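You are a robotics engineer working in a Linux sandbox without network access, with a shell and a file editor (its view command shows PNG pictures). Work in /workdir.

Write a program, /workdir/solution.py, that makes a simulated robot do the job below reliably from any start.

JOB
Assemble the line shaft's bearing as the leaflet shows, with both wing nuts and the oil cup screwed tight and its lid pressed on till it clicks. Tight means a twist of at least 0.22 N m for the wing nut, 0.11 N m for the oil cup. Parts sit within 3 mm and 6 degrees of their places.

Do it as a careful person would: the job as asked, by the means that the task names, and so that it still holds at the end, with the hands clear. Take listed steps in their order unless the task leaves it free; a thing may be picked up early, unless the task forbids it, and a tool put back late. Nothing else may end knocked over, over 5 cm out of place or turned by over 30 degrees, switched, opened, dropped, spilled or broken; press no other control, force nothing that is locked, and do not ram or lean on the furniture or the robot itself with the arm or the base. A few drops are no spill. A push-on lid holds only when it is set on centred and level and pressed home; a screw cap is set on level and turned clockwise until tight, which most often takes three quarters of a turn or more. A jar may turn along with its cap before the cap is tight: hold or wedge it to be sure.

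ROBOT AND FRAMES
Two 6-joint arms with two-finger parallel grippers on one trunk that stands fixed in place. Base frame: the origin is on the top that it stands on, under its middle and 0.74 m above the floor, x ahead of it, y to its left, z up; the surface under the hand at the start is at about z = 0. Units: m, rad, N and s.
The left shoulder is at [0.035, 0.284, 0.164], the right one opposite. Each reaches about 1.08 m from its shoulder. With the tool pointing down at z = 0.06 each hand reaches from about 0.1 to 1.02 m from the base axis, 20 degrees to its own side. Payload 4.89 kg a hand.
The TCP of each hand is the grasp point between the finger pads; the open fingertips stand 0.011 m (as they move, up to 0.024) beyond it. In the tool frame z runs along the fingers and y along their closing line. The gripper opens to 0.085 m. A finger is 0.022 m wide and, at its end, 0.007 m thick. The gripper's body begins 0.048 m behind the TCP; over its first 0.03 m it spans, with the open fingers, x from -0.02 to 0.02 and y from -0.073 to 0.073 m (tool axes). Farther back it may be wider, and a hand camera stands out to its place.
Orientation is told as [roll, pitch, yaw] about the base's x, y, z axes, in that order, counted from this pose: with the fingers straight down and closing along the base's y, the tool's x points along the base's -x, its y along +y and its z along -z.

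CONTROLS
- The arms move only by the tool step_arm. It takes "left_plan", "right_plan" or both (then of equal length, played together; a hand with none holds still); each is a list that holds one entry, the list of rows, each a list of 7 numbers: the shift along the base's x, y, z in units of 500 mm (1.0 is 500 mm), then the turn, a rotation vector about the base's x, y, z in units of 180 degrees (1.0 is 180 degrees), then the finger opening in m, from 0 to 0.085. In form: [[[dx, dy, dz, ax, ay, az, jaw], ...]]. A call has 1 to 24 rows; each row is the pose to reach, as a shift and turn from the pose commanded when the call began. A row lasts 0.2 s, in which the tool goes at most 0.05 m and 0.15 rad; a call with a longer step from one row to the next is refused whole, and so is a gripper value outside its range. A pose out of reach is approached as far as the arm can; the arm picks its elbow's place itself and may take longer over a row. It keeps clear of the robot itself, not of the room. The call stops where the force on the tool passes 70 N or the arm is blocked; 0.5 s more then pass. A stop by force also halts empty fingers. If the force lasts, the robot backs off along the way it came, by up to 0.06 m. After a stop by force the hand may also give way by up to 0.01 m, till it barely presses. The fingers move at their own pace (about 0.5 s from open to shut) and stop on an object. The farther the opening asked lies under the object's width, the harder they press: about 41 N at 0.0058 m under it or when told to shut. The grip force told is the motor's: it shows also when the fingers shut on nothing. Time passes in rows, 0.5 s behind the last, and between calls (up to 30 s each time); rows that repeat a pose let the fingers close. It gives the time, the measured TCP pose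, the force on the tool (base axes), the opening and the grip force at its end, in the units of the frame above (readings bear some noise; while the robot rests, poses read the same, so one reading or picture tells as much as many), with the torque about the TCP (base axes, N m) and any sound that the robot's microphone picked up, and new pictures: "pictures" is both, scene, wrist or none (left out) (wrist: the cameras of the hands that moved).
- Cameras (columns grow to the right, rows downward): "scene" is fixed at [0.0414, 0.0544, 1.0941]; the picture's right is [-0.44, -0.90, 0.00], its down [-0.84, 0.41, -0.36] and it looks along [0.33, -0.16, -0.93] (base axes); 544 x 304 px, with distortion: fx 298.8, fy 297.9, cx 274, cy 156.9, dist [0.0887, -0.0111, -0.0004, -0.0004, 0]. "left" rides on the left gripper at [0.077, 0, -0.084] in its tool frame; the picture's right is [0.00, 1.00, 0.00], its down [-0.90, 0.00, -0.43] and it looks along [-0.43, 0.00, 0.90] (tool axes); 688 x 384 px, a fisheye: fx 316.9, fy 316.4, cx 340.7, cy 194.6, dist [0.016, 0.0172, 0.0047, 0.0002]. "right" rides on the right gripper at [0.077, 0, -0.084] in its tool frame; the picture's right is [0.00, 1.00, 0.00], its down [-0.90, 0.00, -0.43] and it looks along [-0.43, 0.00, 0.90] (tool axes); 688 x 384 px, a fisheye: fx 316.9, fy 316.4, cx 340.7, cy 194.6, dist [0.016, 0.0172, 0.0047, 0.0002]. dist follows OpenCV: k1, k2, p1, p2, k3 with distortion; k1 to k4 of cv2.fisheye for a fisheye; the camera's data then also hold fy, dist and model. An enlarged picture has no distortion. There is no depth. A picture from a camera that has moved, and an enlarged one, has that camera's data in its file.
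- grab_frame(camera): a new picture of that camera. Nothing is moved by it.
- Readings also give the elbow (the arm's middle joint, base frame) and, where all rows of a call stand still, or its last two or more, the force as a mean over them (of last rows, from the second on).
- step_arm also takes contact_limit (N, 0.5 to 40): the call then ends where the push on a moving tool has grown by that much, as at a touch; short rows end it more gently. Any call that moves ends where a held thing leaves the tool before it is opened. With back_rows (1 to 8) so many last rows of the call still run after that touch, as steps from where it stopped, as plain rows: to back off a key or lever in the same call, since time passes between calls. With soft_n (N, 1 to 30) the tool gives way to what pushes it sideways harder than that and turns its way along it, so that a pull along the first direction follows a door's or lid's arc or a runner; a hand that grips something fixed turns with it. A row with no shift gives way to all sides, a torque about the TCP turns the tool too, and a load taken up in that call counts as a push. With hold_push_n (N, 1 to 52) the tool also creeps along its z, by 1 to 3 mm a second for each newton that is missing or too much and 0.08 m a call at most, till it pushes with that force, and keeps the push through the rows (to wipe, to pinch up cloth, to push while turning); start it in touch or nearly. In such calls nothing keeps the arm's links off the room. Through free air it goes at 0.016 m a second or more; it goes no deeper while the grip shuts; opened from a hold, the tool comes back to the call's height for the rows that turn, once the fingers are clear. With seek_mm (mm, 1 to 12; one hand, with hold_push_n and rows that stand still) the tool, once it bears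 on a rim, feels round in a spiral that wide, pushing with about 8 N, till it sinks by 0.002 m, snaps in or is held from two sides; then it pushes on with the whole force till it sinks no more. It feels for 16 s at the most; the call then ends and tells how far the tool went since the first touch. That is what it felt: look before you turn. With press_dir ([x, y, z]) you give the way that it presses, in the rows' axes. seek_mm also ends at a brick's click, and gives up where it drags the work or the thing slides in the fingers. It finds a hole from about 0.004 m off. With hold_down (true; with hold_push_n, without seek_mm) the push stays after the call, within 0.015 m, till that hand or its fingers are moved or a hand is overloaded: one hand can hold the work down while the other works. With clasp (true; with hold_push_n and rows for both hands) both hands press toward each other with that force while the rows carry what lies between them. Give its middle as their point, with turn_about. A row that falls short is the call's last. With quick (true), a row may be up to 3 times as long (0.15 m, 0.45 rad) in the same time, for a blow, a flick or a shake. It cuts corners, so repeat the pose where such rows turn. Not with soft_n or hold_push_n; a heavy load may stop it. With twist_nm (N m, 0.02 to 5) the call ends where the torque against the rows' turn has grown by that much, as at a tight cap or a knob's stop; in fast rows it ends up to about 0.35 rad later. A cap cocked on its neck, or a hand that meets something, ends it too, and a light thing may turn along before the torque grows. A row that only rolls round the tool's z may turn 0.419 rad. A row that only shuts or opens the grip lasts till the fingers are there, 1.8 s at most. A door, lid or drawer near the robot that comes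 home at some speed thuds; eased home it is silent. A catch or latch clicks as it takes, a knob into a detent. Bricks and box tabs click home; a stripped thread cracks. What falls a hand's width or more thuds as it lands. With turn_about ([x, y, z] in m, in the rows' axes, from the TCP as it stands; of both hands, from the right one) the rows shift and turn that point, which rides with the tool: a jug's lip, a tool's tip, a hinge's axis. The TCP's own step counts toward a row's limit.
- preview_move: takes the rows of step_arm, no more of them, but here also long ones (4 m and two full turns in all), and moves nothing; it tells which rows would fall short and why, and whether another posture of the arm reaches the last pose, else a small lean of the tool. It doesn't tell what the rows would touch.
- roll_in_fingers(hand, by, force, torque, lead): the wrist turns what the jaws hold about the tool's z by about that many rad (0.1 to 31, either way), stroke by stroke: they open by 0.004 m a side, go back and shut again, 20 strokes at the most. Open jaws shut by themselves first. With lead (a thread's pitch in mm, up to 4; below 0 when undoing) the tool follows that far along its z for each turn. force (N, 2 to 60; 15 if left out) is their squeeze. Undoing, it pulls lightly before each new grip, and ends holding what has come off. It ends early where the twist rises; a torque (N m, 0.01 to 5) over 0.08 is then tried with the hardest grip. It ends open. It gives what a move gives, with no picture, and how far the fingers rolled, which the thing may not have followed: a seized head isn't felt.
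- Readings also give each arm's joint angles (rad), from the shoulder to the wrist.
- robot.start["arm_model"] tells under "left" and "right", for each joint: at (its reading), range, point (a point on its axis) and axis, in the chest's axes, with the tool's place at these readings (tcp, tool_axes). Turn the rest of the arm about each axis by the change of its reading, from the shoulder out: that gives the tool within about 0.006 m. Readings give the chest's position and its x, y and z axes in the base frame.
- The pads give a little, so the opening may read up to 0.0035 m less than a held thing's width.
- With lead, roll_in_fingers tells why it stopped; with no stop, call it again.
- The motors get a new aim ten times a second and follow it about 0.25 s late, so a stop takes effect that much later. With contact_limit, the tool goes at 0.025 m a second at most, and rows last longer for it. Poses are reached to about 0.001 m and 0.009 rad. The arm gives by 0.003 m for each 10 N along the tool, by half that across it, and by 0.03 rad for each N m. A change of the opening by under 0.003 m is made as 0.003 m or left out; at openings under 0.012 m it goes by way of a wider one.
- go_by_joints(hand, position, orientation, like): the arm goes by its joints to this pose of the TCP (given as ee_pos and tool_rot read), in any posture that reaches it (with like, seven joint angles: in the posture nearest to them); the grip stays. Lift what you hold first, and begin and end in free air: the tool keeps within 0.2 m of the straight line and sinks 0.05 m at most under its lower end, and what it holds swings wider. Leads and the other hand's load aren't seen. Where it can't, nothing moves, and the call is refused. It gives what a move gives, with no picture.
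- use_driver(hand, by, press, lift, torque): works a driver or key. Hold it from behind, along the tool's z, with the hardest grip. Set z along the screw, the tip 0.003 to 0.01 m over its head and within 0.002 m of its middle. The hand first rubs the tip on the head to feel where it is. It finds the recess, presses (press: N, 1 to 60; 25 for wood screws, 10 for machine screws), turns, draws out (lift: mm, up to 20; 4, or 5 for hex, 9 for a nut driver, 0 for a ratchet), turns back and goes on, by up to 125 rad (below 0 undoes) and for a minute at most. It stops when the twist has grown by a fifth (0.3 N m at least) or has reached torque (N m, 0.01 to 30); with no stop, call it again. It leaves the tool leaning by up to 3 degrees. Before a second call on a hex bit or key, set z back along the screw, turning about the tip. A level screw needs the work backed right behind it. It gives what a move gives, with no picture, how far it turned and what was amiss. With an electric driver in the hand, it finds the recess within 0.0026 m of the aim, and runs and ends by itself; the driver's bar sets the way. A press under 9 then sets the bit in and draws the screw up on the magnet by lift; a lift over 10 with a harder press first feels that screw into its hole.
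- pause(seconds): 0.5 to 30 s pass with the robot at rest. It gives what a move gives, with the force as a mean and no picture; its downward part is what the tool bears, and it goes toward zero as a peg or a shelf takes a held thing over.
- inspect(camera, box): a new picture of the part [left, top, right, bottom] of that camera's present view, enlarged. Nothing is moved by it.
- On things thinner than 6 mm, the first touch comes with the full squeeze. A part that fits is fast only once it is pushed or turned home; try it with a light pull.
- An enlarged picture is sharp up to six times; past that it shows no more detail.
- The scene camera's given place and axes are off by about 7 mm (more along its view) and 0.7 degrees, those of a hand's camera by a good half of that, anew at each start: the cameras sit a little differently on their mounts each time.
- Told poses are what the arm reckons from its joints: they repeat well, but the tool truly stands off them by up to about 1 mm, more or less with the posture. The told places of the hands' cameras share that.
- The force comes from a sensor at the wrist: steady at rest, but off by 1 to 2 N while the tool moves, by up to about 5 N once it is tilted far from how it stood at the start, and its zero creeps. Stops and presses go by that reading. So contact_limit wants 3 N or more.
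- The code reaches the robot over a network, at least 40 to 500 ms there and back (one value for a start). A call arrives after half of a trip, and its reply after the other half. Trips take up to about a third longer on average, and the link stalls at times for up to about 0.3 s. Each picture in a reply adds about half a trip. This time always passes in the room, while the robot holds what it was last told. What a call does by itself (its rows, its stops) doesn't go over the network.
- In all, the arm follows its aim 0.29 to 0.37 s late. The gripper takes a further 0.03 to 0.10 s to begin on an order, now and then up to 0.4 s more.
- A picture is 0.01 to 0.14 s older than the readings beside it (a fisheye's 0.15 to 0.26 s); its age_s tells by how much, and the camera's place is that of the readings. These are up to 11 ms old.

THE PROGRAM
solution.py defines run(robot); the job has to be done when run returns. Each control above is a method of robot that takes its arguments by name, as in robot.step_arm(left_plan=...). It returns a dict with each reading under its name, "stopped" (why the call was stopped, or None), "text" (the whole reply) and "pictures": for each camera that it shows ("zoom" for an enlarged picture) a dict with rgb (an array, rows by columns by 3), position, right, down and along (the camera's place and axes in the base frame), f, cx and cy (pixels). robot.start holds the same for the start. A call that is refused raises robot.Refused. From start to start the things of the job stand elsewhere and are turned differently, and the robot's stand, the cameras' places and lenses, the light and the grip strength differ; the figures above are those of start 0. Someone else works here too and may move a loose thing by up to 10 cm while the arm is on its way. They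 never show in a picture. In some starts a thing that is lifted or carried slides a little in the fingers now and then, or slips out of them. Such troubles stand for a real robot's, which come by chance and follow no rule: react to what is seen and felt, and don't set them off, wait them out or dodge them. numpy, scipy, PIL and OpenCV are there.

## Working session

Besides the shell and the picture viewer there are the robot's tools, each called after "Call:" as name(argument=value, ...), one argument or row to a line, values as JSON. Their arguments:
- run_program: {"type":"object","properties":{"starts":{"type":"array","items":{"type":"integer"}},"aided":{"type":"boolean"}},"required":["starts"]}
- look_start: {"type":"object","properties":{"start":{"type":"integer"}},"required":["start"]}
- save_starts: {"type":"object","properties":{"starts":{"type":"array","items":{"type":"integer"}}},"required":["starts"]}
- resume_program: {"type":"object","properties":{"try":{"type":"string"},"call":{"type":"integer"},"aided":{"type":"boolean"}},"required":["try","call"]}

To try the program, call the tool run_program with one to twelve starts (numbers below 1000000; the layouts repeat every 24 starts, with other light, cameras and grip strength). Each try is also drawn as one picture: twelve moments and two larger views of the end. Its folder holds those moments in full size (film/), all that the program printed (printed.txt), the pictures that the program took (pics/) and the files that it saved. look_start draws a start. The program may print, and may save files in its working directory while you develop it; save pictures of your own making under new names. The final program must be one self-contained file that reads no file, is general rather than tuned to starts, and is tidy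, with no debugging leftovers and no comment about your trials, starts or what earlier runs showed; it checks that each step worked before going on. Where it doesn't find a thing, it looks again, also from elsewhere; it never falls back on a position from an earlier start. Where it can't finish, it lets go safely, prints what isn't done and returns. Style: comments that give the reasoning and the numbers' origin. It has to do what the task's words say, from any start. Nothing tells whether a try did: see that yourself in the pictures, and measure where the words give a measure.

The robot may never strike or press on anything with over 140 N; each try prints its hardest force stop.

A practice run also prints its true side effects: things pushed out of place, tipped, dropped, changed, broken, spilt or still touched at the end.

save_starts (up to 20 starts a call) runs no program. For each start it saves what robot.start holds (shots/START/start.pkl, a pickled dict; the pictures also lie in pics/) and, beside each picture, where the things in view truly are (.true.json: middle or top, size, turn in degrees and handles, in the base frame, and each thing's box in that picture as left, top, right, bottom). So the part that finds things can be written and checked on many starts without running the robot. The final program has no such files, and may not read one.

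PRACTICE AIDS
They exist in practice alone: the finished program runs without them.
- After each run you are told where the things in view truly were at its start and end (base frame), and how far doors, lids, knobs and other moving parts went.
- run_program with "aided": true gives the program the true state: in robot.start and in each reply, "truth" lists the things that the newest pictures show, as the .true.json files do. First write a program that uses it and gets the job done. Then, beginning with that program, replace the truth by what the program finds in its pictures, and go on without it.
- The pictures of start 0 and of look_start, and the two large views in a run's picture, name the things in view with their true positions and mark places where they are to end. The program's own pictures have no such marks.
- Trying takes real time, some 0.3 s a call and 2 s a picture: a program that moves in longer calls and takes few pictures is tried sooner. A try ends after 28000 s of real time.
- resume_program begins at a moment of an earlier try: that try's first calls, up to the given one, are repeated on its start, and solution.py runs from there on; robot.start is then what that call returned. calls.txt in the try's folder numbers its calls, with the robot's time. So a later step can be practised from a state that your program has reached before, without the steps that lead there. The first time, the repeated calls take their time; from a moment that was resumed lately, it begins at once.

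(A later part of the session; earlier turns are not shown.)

```bash
cd /workdir && cat dev/p3_*.py dev/p4_*.py
```

```text
# ---------------------------------------------------------------------- arms

# Link lengths, as robot.start['arm_model'] gives them: upper arm, forearm, the offsets of
# upper arm and wrist from the first axis, the wrist's cross link, and wrist to TCP.
UPPER_ARM, FOREARM, UPPER_OFFSET, WRIST_OFFSET, WRIST_LINK, TOOL = (
    0.425, 0.392, 0.138, 0.134, 0.100, 0.242)
DOWN = np.diag([-1.0, 1.0, -1.0])  # the tool's axes at roll = pitch = yaw = 0
WIDE = 0.085
ROW_SHIFT, ROW_TURN = 0.045, 0.14  # just under what one row may do


def fingertip(jaw):
    """How far the fingertips stand beyond the TCP. They swing on 57.5 mm links, which gives
    the stated 11 mm when open and 24 mm when shut."""
    return np.sqrt(0.0575 ** 2 - (jaw / 2 - 0.0057) ** 2) - 0.033


@functools.lru_cache(64)
def gripper_boxes(jaw):
    """The hand as boxes (pose in the tool frame, half sizes), measured in the other hand's
    pictures. The two pads come first."""
    tip, y = fingertip(jaw), jaw / 2
    swing = (WIDE - jaw) / WIDE

    def link(a, b, width, thickness, s):
        a, b = (np.array([0, s * v[0], v[1]]) for v in (a, b))
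        return frame(Y, b - a, (a + b) / 2), (width / 2, thickness / 2, np.linalg.norm(b - a) / 2)

    hinge, knuckle = (y + 0.0075, tip - 0.0445), (y + 0.0255, tip - 0.051)
    outer = (0.0635 - 0.008 * swing, -0.094 + 0.024 * swing)
    links = [((y + 0.0035, tip - 0.0375), (y + 0.0035, tip), 0.022, 0.007),
             ((y + 0.010, tip - 0.040), (y + 0.010, tip - 0.006), 0.015, 0.007),
             ((y + 0.001, tip - 0.0445), (knuckle[0] + 0.004, knuckle[1]), 0.028, 0.015),
             ((0.0132, -0.077), hinge, 0.036, 0.013), (outer, knuckle, 0.026, 0.013)]
    return [link(*v, s) for v in links for s in (1, -1)] + [
        (shift([0, 0, -0.068]), (0.020, 0.036, 0.020)),  # palm
        (shift([0, 0, -0.130]), (0.038, 0.042, 0.045)),  # body
        (shift([-0.045, 0, -0.104]), (0.010, 0.020, 0.020)),  # plug
        (pose(turn(-0.445 * Y), [0.082, 0, -0.098]), (0.015, 0.022, 0.014))]  # camera


@functools.lru_cache(64)
def gripper_points(jaw):
    """Points on the hand's surface, densest on the fingertips."""
    found = []
    for k, (T, half) in enumerate(gripper_boxes(jaw)):
        spacing = 0.0045 if k < 2 else 0.007 if k < 4 else 0.012 if k < 10 else 0.02
        axes = [np.linspace(-h, h, int(np.ceil(2 * h / spacing)) + 1) for h in half]
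        grid = np.stack(np.meshgrid(*axes), -1).reshape(-1, 3)
        found.append(apply(T, grid[(np.abs(grid) > np.array(half) - 1e-6).any(1)]))
    return np.concatenate(found)


def gripper_distance(jaw, points, skip=0):
    """Distance of points (tool frame) from the hand, leaving out its first boxes."""
    nearest = np.full(points.shape[:-1], np.inf)
    for T, half in gripper_boxes(jaw)[skip:]:
        d = np.abs(apply(inv(T), points)) - half
        outside = np.linalg.norm(np.maximum(d, 0), axis=-1)
        nearest = np.minimum(nearest, outside + np.minimum(d.max(-1), 0))
    return nearest


class Kinematics:
    """One arm in the posture it starts in: elbow up, wrist not flipped."""

    # Spheres along the links: from joint, to joint, radius, count. The joints are numbered
    # as joints() returns them. The first 16 spheres are base, shoulder and upper arm, the
    # last 12 the wrist's end and the hand.
    LINKS = [(0, 1, 0.068, 3), (1, 2, 0.062, 3), (2, 3, 0.056, 10), (3, 4, 0.058, 3),
             (4, 5, 0.043, 10), (5, 6, 0.043, 4), (6, 7, 0.043, 3), (7, 8, 0.042, 5),
             (9, 9, 0.022, 1), (10, 11, 0.022, 3), (12, 13, 0.022, 3)]
    RADII = np.concatenate([[r] * n for _, _, r, n in LINKS])

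    def __init__(self, start, name):
        model = start['arm_model'][name]
        self.side = -1 if name == 'left' else 1
        self.base = np.array(start['chest position']) + model['point'][0]
        self.limits = np.delete(np.array(model['range']), 2, 0) + [0.03, -0.03]
        # Stay clear of the stretched elbow and of the wrist's singular postures.
        self.limits[2, 0], self.limits[4] = 0.3, (0.25, np.pi - 0.25)

    def joints(self, q):
        """The tool's pose, and the joints' places from the foot to the fingers."""
        q = np.moveaxis(np.asarray(q), -1, 0)[..., None]
        ahead = heading(self.side * q[0][..., 0])
        across = np.cross(Z, ahead)
        aside = self.side * across

        def leaning(a):
            return ahead * np.sin(a) + Z * np.cos(a)

        pitch = q[1] + q[2] - q[3]
        link = leaning(pitch + np.pi / 2)
        z = -leaning(pitch) * np.sin(q[4]) + aside * np.cos(q[4])
        x = -link * np.cos(q[5]) - self.side * np.cross(z, link) * np.sin(q[5])
        y = np.cross(z, x)
        shoulder = self.base + UPPER_OFFSET * aside
        elbow = shoulder + UPPER_ARM * leaning(q[1])
        inner = elbow - 0.131 * aside
        wrist = inner + FOREARM * leaning(q[1] + q[2])
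        cross = wrist + (WRIST_OFFSET - 0.007) * aside
        hub = cross + WRIST_LINK * link
        tcp = hub + TOOL * z
        places = [self.base * (1, 1, 0.2) + 0 * z, self.base + 0 * z, shoulder, elbow, inner,
                  wrist, cross, hub, tcp - 0.1 * z, tcp + 0.08 * x - 0.098 * z,
                  tcp + 0.05 * y - 0.075 * z, tcp + 0.03 * y,
                  tcp - 0.05 * y - 0.075 * z, tcp - 0.03 * y]
        return pose(np.stack([x, y, z], -1), tcp), places

    def spheres(self, q):
        T, at = self.joints(q)
        return T, np.stack([at[a] + s * (at[b] - at[a]) for a, b, _, n in self.LINKS
                            for s in np.linspace(0, 1, n)], -2)

    def allowed(self, q):
        """Within the joints' ranges, with the wrist ahead of the first axis."""
        pitch = q[..., 1] + q[..., 2] - q[..., 3]
        reach = (UPPER_ARM * np.sin(q[..., 1]) + FOREARM * np.sin(q[..., 1] + q[..., 2])
                 + WRIST_LINK * np.cos(pitch))
        return ((q > self.limits[:, 0]) & (q < self.limits[:, 1])).all(-1) & (reach > 0.05)

    def solve(self, T):
        """Joint angles for tool poses; not a number where there are none."""
        x, z = T[..., :3, 0], T[..., :3, 2]
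        hub = T[..., :3, 3] - TOOL * z - self.base
        with np.errstate(invalid='ignore'):
            reach = np.sqrt(hub[..., 0] ** 2 + hub[..., 1] ** 2 - WRIST_OFFSET ** 2)
            yaw = np.arctan2(hub[..., 1], hub[..., 0]) - np.arctan2(self.side * WRIST_OFFSET, reach)
            ahead = heading(yaw)
            bend = np.arccos(self.side * np.sum(np.cross(Z, ahead) * z, -1))
            pitch = np.arctan2(-np.sum(z * ahead, -1), -z[..., 2])
            link = ahead * np.cos(pitch)[..., None] - Z * np.sin(pitch)[..., None]
            roll = self.side * np.arctan2(-np.sum(x * np.cross(z, link), -1), -np.sum(x * link, -1))
            u, v = reach - WRIST_LINK * np.cos(pitch), hub[..., 2] + WRIST_LINK * np.sin(pitch)
            elbow = np.arccos((u * u + v * v - UPPER_ARM ** 2 - FOREARM ** 2)
                              / (2 * UPPER_ARM * FOREARM))
            lift = np.arctan2(u, v) - np.arctan2(FOREARM * np.sin(elbow),
                                                 UPPER_ARM + FOREARM * np.cos(elbow))
        q = np.stack([self.side * yaw, lift, elbow, lift + elbow - pitch, bend, roll], -1)
        return np.where(self.allowed(q)[..., None], q, np.nan)

    def self_clearance(self, spheres):
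        """How far the arm is from where the robot refuses to fold it further. The spare
        gaps are those at which preview_move begins to object."""
        least = np.inf
        for a, b, spare in ((slice(32, None), slice(0, 16), 0.025), (slice(24, 32), slice(0, 3), 0.042),
                            (slice(40, None), slice(19, 28), 0.02)):
            d = np.linalg.norm(spheres[..., a, None, :] - spheres[..., None, b, :], axis=-1)
            d -= self.RADII[a, None] + self.RADII[b] + spare
            least = np.minimum(least, d.min((-1, -2)))
        return least


LENS = frame([-0.9025, 0, -0.4307], [-0.4307, 0, 0.9025], [0.077, 0, -0.0845])


# ------------------------------------------------------- pictures and fitting

class View:
    """An enlarged picture from a hand's camera, with where the hand stood."""

    def __init__(self, picture, arm):
        self.rgb, self.arm = picture['rgb'], arm
        self.f, self.centre = picture['f'], np.array([picture['cx'], picture['cy']])
        self.told = frame(picture['down'], picture['along'], picture['position'])
        self.hands = [(a.tool.copy(), a.width) for a in (arm, arm.other)]
        self.tool = self.hands[0][0]
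        self.slopes = {}

    @property
    def T(self):
        return self.told @ self.arm.mount

    @property
    def eye(self):
        return self.T[:3, 3]

    def project(self, points):
        local = apply(inv(self.T), points)
        return self.f * local[..., :2] / np.maximum(local[..., 2:], 1e-3) + self.centre

    def rays(self, pixels):
        local = (np.asarray(pixels, float) - self.centre) / self.f
        return unit(np.concatenate([local, np.ones_like(local[..., :1])], -1)) @ self.T[:3, :3].T

    def ground(self, pixels, height):
        """Where the pixels' rays meet a level plane."""
        rays = self.rays(pixels)
        return self.eye + rays * (height - self.eye[2]) / np.minimum(rays[..., 2:], -1e-3)

    def shows(self, points):
        """Whether points lie in the picture with neither hand before them."""
        pixels = self.project(points)
        seen = ((pixels > 3) & (pixels < np.array(self.rgb.shape[1::-1]) - 4)).all(-1)
        return seen & ~hands_hide(self.hands, self.eye, points)

    def image(self, level):
        """The picture halved so many times."""
        return cv2.pyrDown(self.image(level - 1)) if level else self.rgb.astype(np.float32)

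    def slope(self, level):
        if level not in self.slopes:
            self.slopes[level] = colour_slopes(self.image(level))
        return self.slopes[level]


def hands_hide(hands, eye, points):
    """Whether a finger or palm of the hands (pose, opening) is between eye and points."""
    hidden = np.zeros(points.shape[:-1], bool)
    for tool, jaw in hands:
        own = np.linalg.norm(apply(inv(tool), eye) - LENS[:3, 3]) < 0.02
        for T, half in gripper_boxes(jaw)[:11 if own else None]:
            back = inv(tool @ T)
            start = apply(back, eye)
            ray = apply(back, points) - start + 1e-12
            a, b = (-np.array(half) - start) / ray, (half - start) / ray
            enter, leave = np.minimum(a, b).max(-1), np.maximum(a, b).min(-1)
            hidden |= (enter < leave) & (enter < 0.995) & (leave > 0)
    return hidden


def colour_slopes(image):
    """Gradients of log brightness and of two log colour ratios. Logarithms make them
    independent of the exposure; the ratios count more because shadows hardly change them."""
    mix = np.array([[1 / 3, 1 / 3, 1 / 3], [2.5, -2.5, 0], [0, 1.5, -1.5]], np.float32)
    logs = cv2.transform(np.log(cv2.GaussianBlur(image, (0, 0), 0.9) + 10), mix)
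    return [cv2.Sobel(logs, cv2.CV_32F, *d, scale=1 / 8) for d in ((1, 0), (0, 1))]


def sample(image, pixels):
    pixels = np.asarray(pixels, np.float32)
    return cv2.remap(image, pixels[..., 0], pixels[..., 1], cv2.INTER_LINEAR,
                     borderMode=cv2.BORDER_REPLICATE)


FAINT = 0.035  # a colour gradient, per pixel, between wood grain and a part's edge


class Edges:
    """The edges of a shape that one view should show."""

    def __init__(self, view, shape, T, others=(), most=260):
        self.view = view
        every = max(1, int(np.count_nonzero(shape.sharp) / (2.2 * most)))
        k, contour = shape.visible(apply(inv(T), view.eye), every)
        world = apply(T, shape.points[k])
        seen = view.shows(world)
        for other in others:
            back = inv(other.T)
            seen[seen] = ~other.shape.hides(apply(back, world[seen]), apply(back, view.eye))
        self.share = seen.mean() if len(k) else 0.0
        self.pixel = np.linalg.norm(apply(T, shape.middle) - view.eye) / view.f  # its size there
        self.index, self.contour = k[seen], contour[seen]
        self.points, self.tangent = shape.points[self.index], shape.tangent[self.index]
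        self.weight = shape.length[self.index] * np.where(self.contour, 1.0, 0.6)
        self.weight /= max(self.weight.sum(), 1e-9)

    def search(self, T, reach):
        """Look to both sides of each edge point for the picture's edge. Gives the points, the
        way across them, how far along that the edge lies, and how clear it is (0 to 1)."""
        view = self.view
        points = apply(T, self.points)
        across = unit(np.cross(self.tangent @ T[:3, :3].T, points - view.eye))
        pixels = view.project(points)
        step = view.project(points + reach * across) - pixels
        size = np.median(np.linalg.norm(step, axis=1))
        level = int(np.clip(np.log2(size / 3.0), 0, 3))
        s = np.linspace(-1, 1, 17)
        where = (pixels[:, None] + s[:, None] * step[:, None]) / 2 ** level
        gx, gy = (sample(g, where) for g in view.slope(level))
        nx, ny = unit(step).T[:, :, None, None]
        normal = np.sum((gx * nx + gy * ny) ** 2, -1)
        total = np.sum(gx * gx + gy * gy, -1)
        strength = np.sqrt(normal)
        clear = (normal / (total + 1e-9)) ** 3 * normal / (normal + FAINT ** 2)
        left, mid, right = strength[:, :-2], strength[:, 1:-1], strength[:, 2:]
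        merit = clear[:, 1:-1] * ((mid >= left) & (mid >= right)) * np.exp(-1.5 * s[1:-1] ** 2)
        rows, best = np.arange(len(points)), (merit * mid ** 0.3).argmax(1)
        a, b, c = left[rows, best], mid[rows, best], right[rows, best]
        fine = np.clip((c - a) / (2 * (2 * b - a - c) + 1e-9), -0.5, 0.5)
        return points, across, (s[best + 1] + fine / 8) * reach, merit[rows, best]


def fit(things, views, reaches, others=(), calibrate=False, wobble=0.4 * MM):
    """Move the things till their edges lie on the pictures' edges.

    Each thing has a shape, a pose T and 'leeway': how far its pose may stray from where it
    began, as three angles and three shifts in its own axes. Every view may be off by about
    'wobble', as the arms' reckoning is. With 'calibrate' the cameras' mounts are fitted too.
    Sets each thing's 'match', the mean clearness of its edges.
    """
    arms = list({v.arm.name: v.arm for v in views}.values()) if calibrate else []
    first_view, first_arm = 6 * len(things), 6 * len(things) + 3 * len(views)
    leeway = np.concatenate([t.leeway for t in things] + [[wobble] * 3] * len(views)
                            + [[0.01] * 3 + [0.005] * 3] * len(arms))
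    state = np.zeros(len(leeway))
    state[first_arm:] = [x for a in arms for x in (*rotvec(a.mount[:3, :3]), *a.mount[:3, 3])]
    for n, reach in enumerate(reaches):
        if n % 3 == 0:
            pairs = [(i, j, Edges(v, t.shape, t.T, [o for o in others if o is not t]))
                     for i, t in enumerate(things) for j, v in enumerate(views)]
            pairs = [p for p in pairs if len(p[2].points) >= 12]
        if not pairs:
            break
        rows, offsets, weights, matches = [], [], [], np.zeros((len(things), 2))
        for i, j, edges in pairs:
            thing, slot = things[i], slice(first_view + 3 * j, first_view + 3 * j + 3)
            wide = max(reach, 2 * edges.pixel)
            points, across, offset, clear = edges.search(shift(state[slot]) @ thing.T, wide)
            row = np.zeros((len(points), len(state)))
            local = across @ thing.T[:3, :3]
            row[:, 6 * i:6 * i + 6] = np.hstack([np.cross(edges.points - thing.shape.middle, local), local])
            row[:, slot] = across
            if calibrate:
                k, T = first_arm + 6 * arms.index(views[j].arm), views[j].T
                local = across @ T[:3, :3]
                row[:, k:k + 6] = -np.hstack([np.cross(apply(inv(T), points), local), local])
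            rows.append(row / wide)
            offsets.append(offset / wide)
            # Neighbouring points err alike, so a whole outline counts as 60 readings.
            weights.append(60 * edges.share * edges.weight * clear / 0.3 ** 2)
            matches[i] += edges.share * (edges.weight @ clear), edges.share
        J, r, w = np.concatenate(rows), np.concatenate(offsets), np.concatenate(weights)
        step = np.zeros(len(state))
        for scale in (1.0, 0.4, 0.25):
            trust = w / (1 + ((r - J @ step) / scale) ** 2)
            step = np.linalg.solve(J.T @ (J * trust[:, None]) + np.diag(leeway ** -2.0),
                                   J.T @ (trust * r) - state / leeway ** 2)
        state += step
        for thing, d, (total, share) in zip(things, step[:first_view].reshape(-1, 6), matches):
            middle = thing.shape.middle
            thing.T = thing.T @ shift(middle + d[3:]) @ spin(d[:3]) @ shift(-middle)
            thing.match, thing.shown = total / max(share, 1e-6), share
        for arm, d in zip(arms, step[first_arm:].reshape(-1, 6)):
            arm.mount = arm.mount @ pose(turn(d[:3]), d[3:])
    return state[first_view:first_arm].reshape(-1, 3)
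```

```bash
cd /workdir && cat dev/p5_*.py
```

```text
# ----------------------------------------------------------- room and motion

class Trouble(Exception):
    """A step did not work; the caller may look again and try anew."""


class Thing:
    """Something on the table, with its shape and pose."""

    def __init__(self, kind, T, leeway=None):
        self.kind, self.shape, self.T = kind, shapes()[kind], T
        # No picture tells how a round part is turned about its axis.
        self.leeway = leeway or (0.5, 0.5, 0.5 if self.shape.fold else 1e-4, 0.02, 0.02, 0.02)
        self.match = self.shown = 0.0

    @property
    def middle(self):
        return apply(self.T, self.shape.middle)

    def distance(self, points):
        return self.shape.distance(apply(inv(self.T), points))


FAR = 0.06  # distances from things are only worked out up to this


def distance_from(things, points, far=FAR):
    """Distance of points from the table top and the things on it."""
    nearest = np.minimum(points[..., 2], far)
    low, high = (bound(points.reshape(-1, 3), 0, initial=start) for bound, start in ((np.min, 9), (np.max, -9)))
    for thing in things:
        if np.linalg.norm(np.clip(thing.middle, low, high) - thing.middle) > thing.shape.radius + far:
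            continue
        local = apply(inv(thing.T), points)
        close = ((local > thing.shape.low - far) & (local < thing.shape.high + far)).all(-1)
        if close.any():
            nearest[close] = np.minimum(nearest[close], thing.shape.distance(local[close]))
    return nearest


def distance_from_unseen(things, points):
    """Distance of points from the room that isn't surveyed: behind the leaflet, and where the
    table ends 0.3 m beyond the boards' middles. Furniture there is taken to be 0.2 m high."""
    inside = 0.75 - points[..., 0]
    for board in [t for t in things if 'board' in t.kind]:
        inside = np.minimum(inside, 0.3 + np.sign(board.middle[1]) * (board.middle[1] - points[..., 1]))
    return np.maximum(inside, points[..., 2] - 0.2)


# The scene camera's pole, as spheres: its foot at the origin, then leaning back.
POLE = np.array([(0, 0, 0.03, 0.05), (0.015, 0, 0.075, 0.045)]
                + [(-0.22 * h, 0, 0.1 + h, 0.028) for h in np.arange(0, 0.7, 0.04)])


JOINT_COST = np.array([0.5, 0.5, 0.4, 0.25, 0.25, 0.12])  # about metres of travel per radian
BODY_GAP = 0.015
SETTLE = 1.0  # the arm creeps on for about a second after a move, and pictures lag
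STAND_OFF = 0.05  # the last stretch to a grasp is made straight, after a look from its start
SPARES = (0.006, 0.003)  # opening to spare at each side of a part: usually, and in a tight spot
RELEASE = 0.003  # and in letting go


class Arm(Kinematics):
    """Moves one arm and keeps its readings."""

    def __init__(self, robot, name, things):
        super().__init__(robot.start, name)
        self.robot, self.name, self.things = robot, name, things
        self.other = None
        self.lens = robot.start['pictures'][name]
        self.mount = np.eye(4)  # where the camera truly sits, from where it is told to be
        self.held = self.grip = None  # the part in the hand, and its pose in the tool frame
        self.span = None  # its width between the pads
        self.jaw = WIDE
        self.heard = []
        self.barred = np.empty((0, 6))  # postures that the robot would not go to
        self.rest = pose(DOWN, (0.33, -0.5 * self.side, 0.33))  # out of the other arm's way
        self.read(robot.start)
        self.aim = self.tool  # the pose last commanded; rows count from it

    def read(self, reply):
        def value(key):
            return np.array(reply[f'{self.name}_{key}'])
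        self.tool = pose(Rotation.from_euler('xyz', value('tool_rot')).as_matrix() @ DOWN,
                         value('ee_pos'))
        self.q = np.delete(value('joint angles'), 2)
        self.width = float(value('gripper_width'))
        self.force, self.torque = value('contact_force'), value('torque')
        if self.held:
            self.held.T = self.tool @ self.grip

    def call(self, control, **arguments):
        try:
            reply = getattr(self.robot, control)(**arguments)
        except self.robot.Refused as refusal:
            raise Trouble(f'the robot refused: {refusal}') from None
        self.heard += re.findall('heard: (.*)', reply['text'])
        self.read(reply)
        self.other.read(reply)
        return reply

    def pause(self, seconds):
        return self.call('pause', seconds=seconds)

    def rows(self, poses):
        poses = np.array(poses)
        turns = rotvec(poses[:, :3, :3] @ self.aim[:3, :3].T) / np.pi
        shifts = (poses[:, :3, 3] - self.aim[:3, 3]) / 0.5
        rows = np.hstack([shifts, turns, np.full((len(poses), 1), self.jaw)])
        return {self.name + '_plan': [rows.tolist()]}

    def follow(self, poses, **options):
        """Play the poses as rows. Gives the last reply."""
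        while len(poses):
            # A row tells its turn from the call's start, so a call has to stay under half a turn.
            turns = np.cumsum([gap(a, b)[1] for a, b in zip([self.aim, *poses], poses[:24])])
            count = np.count_nonzero(turns < 3.0)
            reply = self.call('step_arm', **self.rows(poses[:count]), **options)
            start, self.aim, poses = self.aim, poses[count - 1], poses[count:]
            if 'out of reach' in reply['text']:
                reply['stopped'] = reply['stopped'] or 'out of reach'
                self.barred = np.vstack([self.barred, self.q])
            reply['stopped'] = reply['stopped'] or ''
            # After a touch the robot aims at where it got to on the line; after other stops,
            # at where it stands.
            if "row's line" in reply['stopped']:
                way, gone = (self.aim - start)[:3, 3], (self.tool - start)[:3, 3]
                self.aim = between(start, self.aim, gone @ way / (way @ way + 1e-12))
                break
            if reply['stopped'] or 'hold_push_n' in options:
                self.aim = self.tool
                break
        return reply

    def line(self, T, step=ROW_SHIFT, **options):
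        """Go straight to a pose, in rows of the given length."""
        count = np.max(np.divide(gap(self.aim, T), (step, ROW_TURN)))
        return self.follow(between(self.aim, T, shares(count)), **options)

    def arrive(self, T):
        """Go straight to a pose in free air, and make up for what the arm stays short of it."""
        self.line(T, 0.01)
        self.follow([self.aim] * 2)
        if gap(self.tool, T)[0] > MM:
            self.aim = self.tool
            self.line(T, 0.01)

    def feel_to(self, T, step, limit=6):
        """Go straight to a pose, but no further than a touch. The force sensor may stop a move
        without one, so it is tried twice. Gives how much of the way is left."""
        for _ in range(2):
            if not self.line(T, step, contact_limit=limit)['stopped'] or gap(self.aim, T)[0] < 0.003:
                break
        return gap(self.aim, T)[0]

    def rolled(self, T):
        """How far the wrist is rolled clockwise from where it would be at a pose."""
        return self.side * (self.q[5] - self.solve(T)[5])

    def set_jaw(self, jaw):
        self.jaw = float(np.clip(jaw, 0, WIDE))
        return self.follow([self.aim] * 2)

    def check_load(self):
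        """If the fingers have shut further, the part is gone. It is first looked for straight below."""
        if self.held and self.width < max(0.002, self.span - 0.007):
            part, self.held = self.held, None
            below = shift(np.arange(0, 0.5, 0.002)[:, None] * -Z) @ part.T
            room = distance_from([t for t in self.things if t is not part], apply(below, part.shape.skin))
            part.T = below[np.argmax(room.min(1) < -0.002)]
            raise Trouble(f'the {part.kind} has slipped out')

    def carry(self, T, step=ROW_SHIFT):
        """Go straight to a pose with a part in the hand."""
        reply = self.line(T, step)
        self.check_load()
        if reply['stopped']:
            raise Trouble(f'the {self.name} arm was stopped: {reply["stopped"]}')

    def withdraw(self, by=STAND_OFF):
        self.line(back(self.aim, by), 0.01)

    def let_go(self, spare=RELEASE, by=STAND_OFF):
        self.held = None
        self.set_jaw(self.span + 2 * spare)
        self.withdraw(by)

    def shunned(self, q):
        """Whether postures are like one at which the robot would go no further."""
        return (np.abs(q[..., None, :] - self.barred) < (0.1, 0.1, 0.1, 0.1, 0.1, 0.3)).all(-1).any(-1)

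    def park(self):
        if max(gap(self.aim, self.rest)) > 0.02:
            self.travel(self.rest)

    def clearances(self, q, things=None, other=None):
        """For postures: the gap to the robot itself, of the links to the room, and of the
        hand and its load to the room. 'other' is the other arm's posture, if not the present."""
        things = [t for t in (self.things if things is None else things) if t is not self.held]
        T, spheres = self.spheres(q)
        radii, points = self.RADII, gripper_points(round(self.width, 3))[::6]
        if self.held:
            middle = apply(self.grip, self.held.shape.middle)
            spheres = np.concatenate([spheres, apply(T, middle)[..., None, :]], -2)
            radii = np.append(radii, self.held.shape.radius)
            points = np.vstack([points, apply(self.grip, self.held.shape.skin[::4])])
        other = self.other.spheres(self.other.q if other is None else other)[1]
        fixed = np.vstack([POLE, np.c_[other, self.RADII + 0.01]])
        apart = np.linalg.norm(spheres[..., 3:, None, :] - fixed[:, :3], axis=-1)
        body = np.minimum((apart - radii[3:, None] - fixed[:, 3]).min((-1, -2)) - 0.025,
                          self.self_clearance(spheres[..., :len(self.RADII), :]))
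        links = np.minimum((distance_from(things, spheres[..., 8:40, :], 0.1) - radii[8:40]).min(-1),
                           (distance_from_unseen(things, spheres[..., 26:42, :]) - radii[26:42]).min(-1))
        return body, links, distance_from(things, apply(T, points)).min(-1)

    def route(self, goal, count=40):
        """Postures from here to the goal's, by the shortest way that keeps its distance.

        The ends may lie close to things; away from them the wanted gap grows to 35 mm, which
        leaves room for a thing that has been moved."""
        ends = np.array([self.q, goal])
        tools = self.joints(ends)[0]
        at_ends = np.array(self.clearances(ends))
        # Waypoints: the ends drawn back and raised, and postures mixed from these at random.
        random = np.random.default_rng(count)
        near = self.solve(np.concatenate([shift(up * Z) @ back(tools, by) for by in (0, 0.06, 0.13)
                                          for up in (0, 0.04, 0.09, 0.16, 0.25) if by + up]))
        near = np.vstack([ends, near[self.allowed(near)]])
        a, b = random.choice(near, (2, count))
        mixed = a + random.random(a.shape) * (b - a)
        upright = np.array([0, -0.15, 1.65, 1.5, np.pi / 2, 0])
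        mixed[:, 1:5] += random.random((count, 1)) ** 2 * (upright - mixed)[:, 1:5]
        mixed += random.normal(0, 0.15, mixed.shape)
        nodes = np.vstack([near, mixed[self.allowed(mixed)]])

        def leg(a, b):
            return np.linspace(a, b, int(np.abs((b - a) * JOINT_COST).max() / 0.015) + 2)

        def free(q):
            away = np.linalg.norm(self.joints(q)[0][:, None, :3, 3] - tools[:, :3, 3], axis=-1)
            wanted = (at_ends[:, None] - 0.003 + 0.2 * away).min(-1)
            wanted = np.minimum(wanted, [[BODY_GAP], [0.035], [0.035]])
            near_end = np.abs(q[:, None] - ends).max(-1).min(-1) < 0.15
            return (np.array(self.clearances(q)) >= wanted).all(0) & (self.allowed(q) | near_end)

        nodes = np.vstack([ends, nodes[2:][free(nodes[2:])]])
        cost = np.linalg.norm((nodes[:, None] - nodes) * JOINT_COST, axis=-1) + 0.02
        checked = set()
        for _ in range(4 * count):
            before = csgraph.dijkstra(cost, indices=1, return_predecessors=True)[1]
            if before[0] < 0:
                break
            way = [0]
            while way[-1] != 1:
                way.append(before[way[-1]])
            for a, b in zip(way, way[1:]):
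                if (a, b) not in checked and not free(leg(nodes[a], nodes[b])).all():
                    cost[a, b] = cost[b, a] = np.inf
                    break
                checked.add((a, b))
            else:
                return np.vstack([leg(nodes[a], nodes[b]) for a, b in zip(way, way[1:])])
        if count < 200:
            return self.route(goal, 200)
        raise Trouble(f'no free way for the {self.name} arm')

    def travel(self, T):
        """Go to a pose through free air."""
        for _ in range(2):
            goal = self.solve(T)
            if np.isnan(goal).any():
                raise Trouble(f'a pose is out of reach of the {self.name} arm')
            poses = self.joints(self.route(goal))[0]
            poses[0], poses[-1] = self.aim, T
            rows = [self.aim]
            for here, ahead in zip(poses, [*poses[1:], None]):
                if ahead is None or np.max(np.divide(gap(rows[-1], ahead), (ROW_SHIFT, ROW_TURN))) > 1:
                    count = np.max(np.divide(gap(rows[-1], here), (ROW_SHIFT, ROW_TURN)))
                    rows += list(between(rows[-1], here, shares(count)))
            reply = self.follow(rows[1:])
            self.check_load()
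            if reply['stopped']:
                raise Trouble(f'the {self.name} arm was stopped: {reply["stopped"]}')
            if gap(self.tool, T)[0] < 0.006 and gap(self.tool, T)[1] < 0.04:
                return
            self.pause(1.0)
            self.aim = self.tool
        raise Trouble(f'the {self.name} arm did not arrive')

    def picture(self, point, half):
        """An enlarged picture of so much room to each side of a point."""
        local = apply(inv(self.tool @ LENS @ self.mount), point)
        lens, off_axis = self.lens, angle(local, Z)
        radius = off_axis * np.polyval([*lens['dist'][::-1], 1], off_axis ** 2) * lens['f']
        centre = radius * unit(local[:2]) + (lens['cx'], lens['cy'])
        size = np.array(lens['rgb'].shape[1::-1])
        # Past six times an enlargement shows no more.
        reach = np.clip(np.arctan2(half, np.linalg.norm(local)) * lens['f'], size[0] / 12, size[1] / 2)
        centre = np.clip(centre, reach, size - reach)
        corners = np.rint(np.r_[centre - reach, centre + reach]).astype(int).tolist()
        return View(self.robot.inspect(camera=self.name, box=corners)['pictures']['zoom'], self)

    def viewpoints(self, point, distance, slants, rolls=12):
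        """Tool poses whose camera looks at the point from these slants off the vertical, with
        the point well clear of the fingers; and their postures."""
        sights = np.array([np.sin(s) * heading(a) - np.cos(s) * Z for s in slants
                           for a in circle(12 if s else 1)])
        cameras = frame(heading(circle(rolls))[:, None], sights, point - distance * sights)
        tools = (cameras @ spin(-0.2 * X) @ inv(LENS)).reshape(-1, 4, 4)
        q = self.solve(tools)
        valid = ~np.isnan(q).any(1)
        return tools[valid], q[valid]

    def look(self, point, half, distance=0.22, slants=(0, 0.3, 0.55), cost=None):
        """Move the camera to a handy place and take an enlarged picture of a point.
        'cost' rates tool poses beside the length of the way to them."""
        for away, leaning in ((distance, slants), (1.4 * distance, (0, 0.3, 0.6, 0.9))):
            tools, q = self.viewpoints(point, away, leaning)
            order = np.argsort(np.linalg.norm((q - self.q) * JOINT_COST, axis=1) + (cost(tools) if cost else 0))
            for batch in np.array_split(order, len(order) // 20 + 1):
                body, links, hand = self.clearances(q[batch])
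                for k in batch[(body > BODY_GAP + 0.005) & (links > 0.035) & (hand > 0.03)]:
                    if self.in_sight(q[k], point):
                        self.travel(tools[k])
                        self.pause(SETTLE)
                        return self.picture(point, half)
        raise Trouble(f'the {self.name} camera finds no place to look from')

    def in_sight(self, q, point):
        """Whether no arm and no tall thing stands between the camera and the point."""
        T, spheres = self.spheres(q)
        sight = np.linspace(apply(T, LENS[:3, 3]), point, 14)[2:-2]
        links = np.vstack([spheres[:32], self.other.spheres(self.other.q)[1][:41]])
        radii = np.r_[self.RADII[:32], self.RADII[:41]]
        tall = [t for t in self.things if t.shape.radius > 0.1 and t.distance(np.array([point])) > 0.01]
        return ((np.linalg.norm(sight[:, None] - links, axis=-1) - radii).min() > 0.015
                and distance_from(tall, sight).min() > 0.006)
```

```bash
cd /workdir && cat dev/p6_*.py
```

```text
# ------------------------------------------------------------ finding things

BINS = 8  # edge directions told apart in the search
UNSEEN = 0.35  # what an edge counts for where a view can't tell
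SURE, LIKELY, DOUBTFUL = 0.52, 0.42, 0.34  # merits in wide pictures; the last is just worth a closer look
MIDDLE_HEIGHT = 0.011  # a lying part's middle is about so far above what it lies on


def plan_view(view, corner, cell, size, height, others=()):
    """The picture thrown on a level plane, rows along x and columns along y; and the part of
    it that is not hidden."""
    fine = np.linalg.norm(view.eye - (*corner + cell * np.array(size) / 2, height)) / view.f
    level = int(np.clip(np.log2(cell / fine) + 0.3, 0, 3))
    i, j = np.meshgrid(np.arange(size[0]), np.arange(size[1]), indexing='ij')
    points = np.stack([corner[0] + cell * i, corner[1] + cell * j, height + 0 * i], -1)
    image = sample(view.image(level), view.project(points) / 2 ** level)
    sparse = points[2::5, 2::5]
    seen = view.shows(sparse)
    for other in others:
        back = inv(other.T)
        seen[seen] = ~other.shape.hides(apply(back, sparse[seen]), apply(back, view.eye))
    return image, cv2.resize(seen.astype(np.uint8), size[::-1], interpolation=cv2.INTER_NEAREST) > 0


def edge_maps(view, corner, cell, size, height, others):
    """For each direction, how clear an edge across it lies near each cell of a level plane."""
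    image, seen = plan_view(view, corner, cell / 2, (2 * size, 2 * size), height, others)
    gx, gy = colour_slopes(image)
    xx, xy, yy = ((a * b).sum(-1) for a, b in ((gx, gx), (gx, gy), (gy, gy)))
    strength = np.sqrt(xx + yy)
    maps = []
    for a in circle(2 * BINS)[:BINS]:
        c, s = np.float32(np.cos(a)), np.float32(np.sin(a))
        normal = s * s * xx + 2 * s * c * xy + c * c * yy
        sides = [cv2.warpAffine(strength, np.float32([[1, 0, k * s], [0, 1, k * c]]), strength.shape)
                 for k in (-1, 1)]
        clear = (normal / (xx + yy + 1e-9)) ** 4 * normal / (normal + FAINT ** 2)
        clear *= strength >= np.maximum(*sides)
        # The poses tried are some way apart, so an edge also counts, for less, further off.
        clear = np.max([share * cv2.dilate(clear, cv2.getStructuringElement(cv2.MORPH_ELLIPSE, (k, k)))
                        for share, k in ((1.0, 3), (0.8, 5), (0.45, 7))], 0)
        maps.append(np.where(seen, clear, UNSEEN)[::2, ::2])
    return np.uint8(255 * np.array(maps))


@functools.cache
def attitudes(kind):
    """The rotations in which a thing may lie, and the height of its middle over its foot."""
    shape = shapes()[kind]
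    if shape.radius > 0.1:
        R = turn(circle(90)[:90 // shape.fold, None] * Z)
    else:
        up = np.vstack([sphere(330), Z, -Z])  # the room's z in the part's frame, 11 degrees apart
        around = np.arctan2(up[:, 1], up[:, 0]) % (2 * np.pi)
        up = up[around < 2 * np.pi / shape.fold] if shape.fold else (
            heading(np.linspace(-0.5, 0.5, 21) * np.pi)[:, [0, 2, 1]])
        up = up[up[:, 2] > -0.01] if shape.flips else up
        tilts = np.swapaxes(frame(Y + 0.01 * X, up)[:, :3, :3], 1, 2)
        R = (turn(circle(36)[:, None] * Z)[:, None] @ tilts).reshape(-1, 3, 3)
    height = -(R[:, 2] @ (shape.skin - shape.middle).T).min(1)
    lying = height < height.min() + 0.02  # nothing long stays standing on end
    return R[lying], height[lying]


def search(kind, views, around, span, others=(), floor=0.005, count=8):
    """Rough poses of a thing with its middle within 'span' of a place, the likeliest first.

    Its edges, in every attitude, are slid over the pictures' edges. Its foot is taken to be
    within 5 mm of 'floor', which covers both the table and the boards on it."""
    shape = shapes()[kind]
    R, height = attitudes(kind)
    cell = max(shape.radius / 24, 0.9 * MM)
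    level = floor + np.median(height + R[:, 2] @ (shape.points.mean(0) - shape.middle))
    rises = (-0.005, 0.0, 0.005)
    slants = [(around[:2] - v.eye[:2]) / (v.eye[2] - level) for v in views]
    inner, spare = int(span / cell) + 1, int(np.abs(slants).max() * rises[-1] / cell) + 1
    reach = inner + spare
    size = 2 * (reach + int(1.5 * shape.radius / cell))
    corner = around[:2] - cell * size / 2
    maps = [np.lib.stride_tricks.sliding_window_view(
        edge_maps(view, corner, cell, size, level, others), (2 * reach + 1,) * 2, (1, 2)) for view in views]

    def best_places(R, middles):
        """For each attitude its highest score, and the shift that gives it."""
        totals = np.zeros((len(R), len(rises), 2 * inner + 1, 2 * inner + 1), np.float32)
        for view, windows, slant in zip(views, maps, slants):
            sights = (np.einsum('nij,ni->nj', R, view.eye - middles) @ shape.SIGHTS.T).argmax(1)
            k, length = (np.array(a) for a in zip(*map(shape.sketch, sights)))
            rays = (shape.points[k] - shape.middle) @ R.transpose(0, 2, 1) + middles[:, None] - view.eye
            across = np.cross(shape.tangent[k] @ R.transpose(0, 2, 1), rays)
            bins = np.rint(np.arctan2(across[..., 1], across[..., 0]) * BINS / np.pi).astype(int) % BINS
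            spots = view.eye[:2] + rays[..., :2] * (level - view.eye[2]) / rays[..., 2:]
            cells = np.clip(np.rint((spots - corner) / cell).astype(int) - reach, 0, size - 2 * reach - 1)
            sums = np.zeros((len(R), 2 * reach + 1, 2 * reach + 1), np.uint16)
            for n in range(k.shape[1]):
                sums += windows[bins[:, n], cells[:, n, 0], cells[:, n, 1]]
            # Of two equally clear outlines the longer one explains more.
            score = (sums / np.float32(255 * k.shape[1]) - UNSEEN) * np.float32(length ** 0.5)[:, None, None]
            for n, rise in enumerate(rises):
                i, j = spare + np.rint(slant * rise / cell).astype(int)
                totals[:, n] += score[:, i:i + 2 * inner + 1, j:j + 2 * inner + 1]
        flat = totals.reshape(len(R), -1)
        rise, i, j = np.unravel_index(flat.argmax(1), totals.shape[1:])
        return np.c_[flat.max(1), (i - inner) * cell, (j - inner) * cell, np.take(rises, rise)]

    middles = np.c_[np.tile(around[:2], (len(R), 1)), floor + height]
    best = np.vstack([best_places(R[k:k + 200], middles[k:k + 200]) for k in range(0, len(R), 200)])
    order = np.argsort(-best[:, 0])[:400]
    poses, found = pose(R[order], middles[order] + best[order, 1:]) @ shift(-shape.middle), []
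    while len(poses) and len(found) < count:
        found.append(poses[0])
        poses = poses[shape.apart(poses[0], poses) > 0.35 * shape.radius]
    return found


def locate(kind, views, around, span, others=(), floor=0.005, count=8):
    """The thing near a place, as the views show it best."""
    cell = max(shapes()[kind].radius / 24, 0.9 * MM)
    things = [Thing(kind, T) for T in search(kind, views, around, span, others, floor, count)]
    for thing in things:
        fit([thing], views, [3 * cell, 2.5 * cell, 2 * cell, 1.5 * cell, 1.5 * MM, 1.2 * MM], others)
    best = max(things, key=lambda t: t.match)
    fit([best], views, [1.2 * MM, 0.9 * MM, 0.9 * MM], others)
    return best


# Typical colours, as log(red / green) and log(green / blue).
HUES = {'gold': (0.45, 1.15), 'copper': (0.85, 0.85), 'steel': (0.17, 0.22), 'boxwood': (0.2, 0.53),
        'green': (-0.17, 0.4), 'table': (0.41, 0.73), 'board': (0.03, 0.31)}
MADE_OF = {'brass': 'gold', 'shaft': 'steel', 'spacer': 'boxwood', 'yoke': 'green', 'nut': 'gold',
           'cup': 'gold', 'lid': 'copper'}


def hue(rgb):
    return -np.diff(np.log(rgb + 6.0), axis=-1)


def clues(views, known, floor, low, high):
    """Places in a rectangle where the views show edges of many directions that no known thing
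    explains, just above a floor; each with how much of each colour lies there."""
    corner, cell, height = np.array(low), 1.5 * MM, floor + MIDDLE_HEIGHT
    size = tuple(np.rint((high - corner) / cell).astype(int).tolist())
    tall = [t for t in known if t.kind == 'leaflet']
    total, weight = np.zeros(size + (1 + len(HUES),), np.float32), np.zeros(size, np.float32)
    for view in views:
        image, seen = plan_view(view, corner, cell, size, height, tall)
        seen = cv2.erode(seen.astype(np.float32), np.ones((7, 7)))
        explained = np.zeros(size, np.uint8)
        for thing in known:
            pixels = view.project(apply(thing.T, Edges(view, thing.shape, thing.T, most=9999).points))
            for i, j in np.rint((view.ground(pixels, height)[:, :2] - corner) / cell).astype(int).tolist():
                cv2.circle(explained, (j, i), 3, 1, -1)
        gx, gy = colour_slopes(image)
        xx, xy, yy = ((a * b).sum(-1) for a, b in ((gx, gx), (gx, gy), (gy, gy)))
        scale = seen * (1 - explained) / (xx + yy + (2 * FAINT) ** 2)
        edgy = (xx + yy) * scale
        xx, xy, yy = (cv2.GaussianBlur(m * scale, (0, 0), 6) for m in (xx, xy, yy))
        cornered = (xx + yy) / 2 - np.hypot((xx - yy) / 2, xy)
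        nearest = np.square(hue(image)[..., None, :] - np.float32(list(HUES.values()))).sum(-1).argmin(-1)
        colours = cv2.GaussianBlur(np.eye(len(HUES), dtype=np.float32)[nearest] * edgy[..., None], (0, 0), 9)
        trust = cv2.GaussianBlur(seen, (0, 0), 6) ** 2
        total += np.dstack([cornered, colours]) * trust[..., None]
        weight += trust
    total /= weight[..., None] + 0.3
    peaks = np.argwhere((total[..., 0] == ndimage.maximum_filter(total[..., 0], 17)) & (total[..., 0] > 0.06))
    return [(np.r_[corner + cell * p, height], dict(zip(HUES, total[(*p,)][0] * total[(*p,)][1:])))
            for p in peaks]


def colour_fits(thing, views):
    """How well the colour within the thing's outline suits what it is made of, 0 to 1."""
    shape = thing.shape
    inner = shape.low + np.random.default_rng(0).random((1500, 3)) * (shape.high - shape.low)
    inner = apply(thing.T, inner[shape.distance(inner) < -MM])
    hues = [hue(sample(v.rgb, v.project(inner)[None])[0])[v.shows(inner)] for v in views]
    if not sum(map(len, hues)):
        return 0.0
    off = np.median(np.concatenate(hues), 0) - HUES[MADE_OF[thing.kind]]
    return np.exp(-np.sum(np.square(off / (0.4, 0.6))))


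def nearest_views(views, point, count):
    showing = [v for v in views if v.shows(point + 0.012 * np.array([X, -X, Y, -Y])).mean() > 0.7]
    return sorted(showing, key=lambda v: np.linalg.norm(v.eye - point) ** 2 / (v.eye - point)[2])[:count]


def identify(views, known, wanted, places, phantoms):
    """The wanted kinds of part among the clues. Clues of a fitting colour are tried first.
    'phantoms' are earlier finds that a close look did not bear out."""
    def lacking(things, colour):
        kinds = collections.Counter(wanted) - collections.Counter(t.kind for t in things)
        return [kind for kind in kinds if MADE_OF[kind] == colour]

    tries = sorted(((amounts[colour], colour, tuple(place)) for place, amounts in places
                    for colour in {MADE_OF[kind] for kind in wanted}), reverse=True)
    found, chosen, tried = [], [], collections.Counter()
    for _, colour, place in tries:
        place, sure = np.array(place), [t for t in chosen if t.merit > SURE]
        near = nearest_views(views, place, 3)
        # The poorer a part's candidates are so far, the more clues are tried.
        likely = [t for t in chosen if t.merit > LIKELY]
        patience = 30 if lacking(likely, colour) else 10 if lacking(sure, colour) else 0
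        if len(near) < 2 or tried[colour] >= patience or any(
                t.distance(place + np.outer([-0.008, 0, 0.008], Z)).min() < 0.007 for t in sure):
            continue
        tried[colour] += 1
        for kind in lacking([], colour):
            thing = locate(kind, near, place, 0.005 + 0.65 * shapes()[kind].radius, known,
                           place[2] - MIDDLE_HEIGHT, 4)
            thing.merit = thing.match * colour_fits(thing, near) ** 0.5
            resting = distance_from(known, apply(thing.T, thing.shape.skin)).min() < 0.01
            if resting and (thing.merit > SURE or all(np.linalg.norm(t.middle - thing.middle) > 0.02 for t in phantoms)):
                found.append(thing)
        chosen = []
        for thing in sorted(found, key=lambda t: (0.3 - t.merit) * t.shape.radius ** 0.5):
            if (thing.merit > DOUBTFUL and thing.kind in lacking(chosen, MADE_OF[thing.kind])
                    and not any(overlap(thing, t) for t in chosen + known)):
                chosen.append(thing)
    return chosen


def overlap(a, b):
    """Whether two things could not both be where they are."""
    depth = -min(a.distance(apply(b.T, b.shape.skin)).min(), b.distance(apply(a.T, a.shape.skin)).min())
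    return depth > 0.004 or (np.linalg.norm(a.middle - b.middle) < 0.01 and b.kind in MADE_OF)
```

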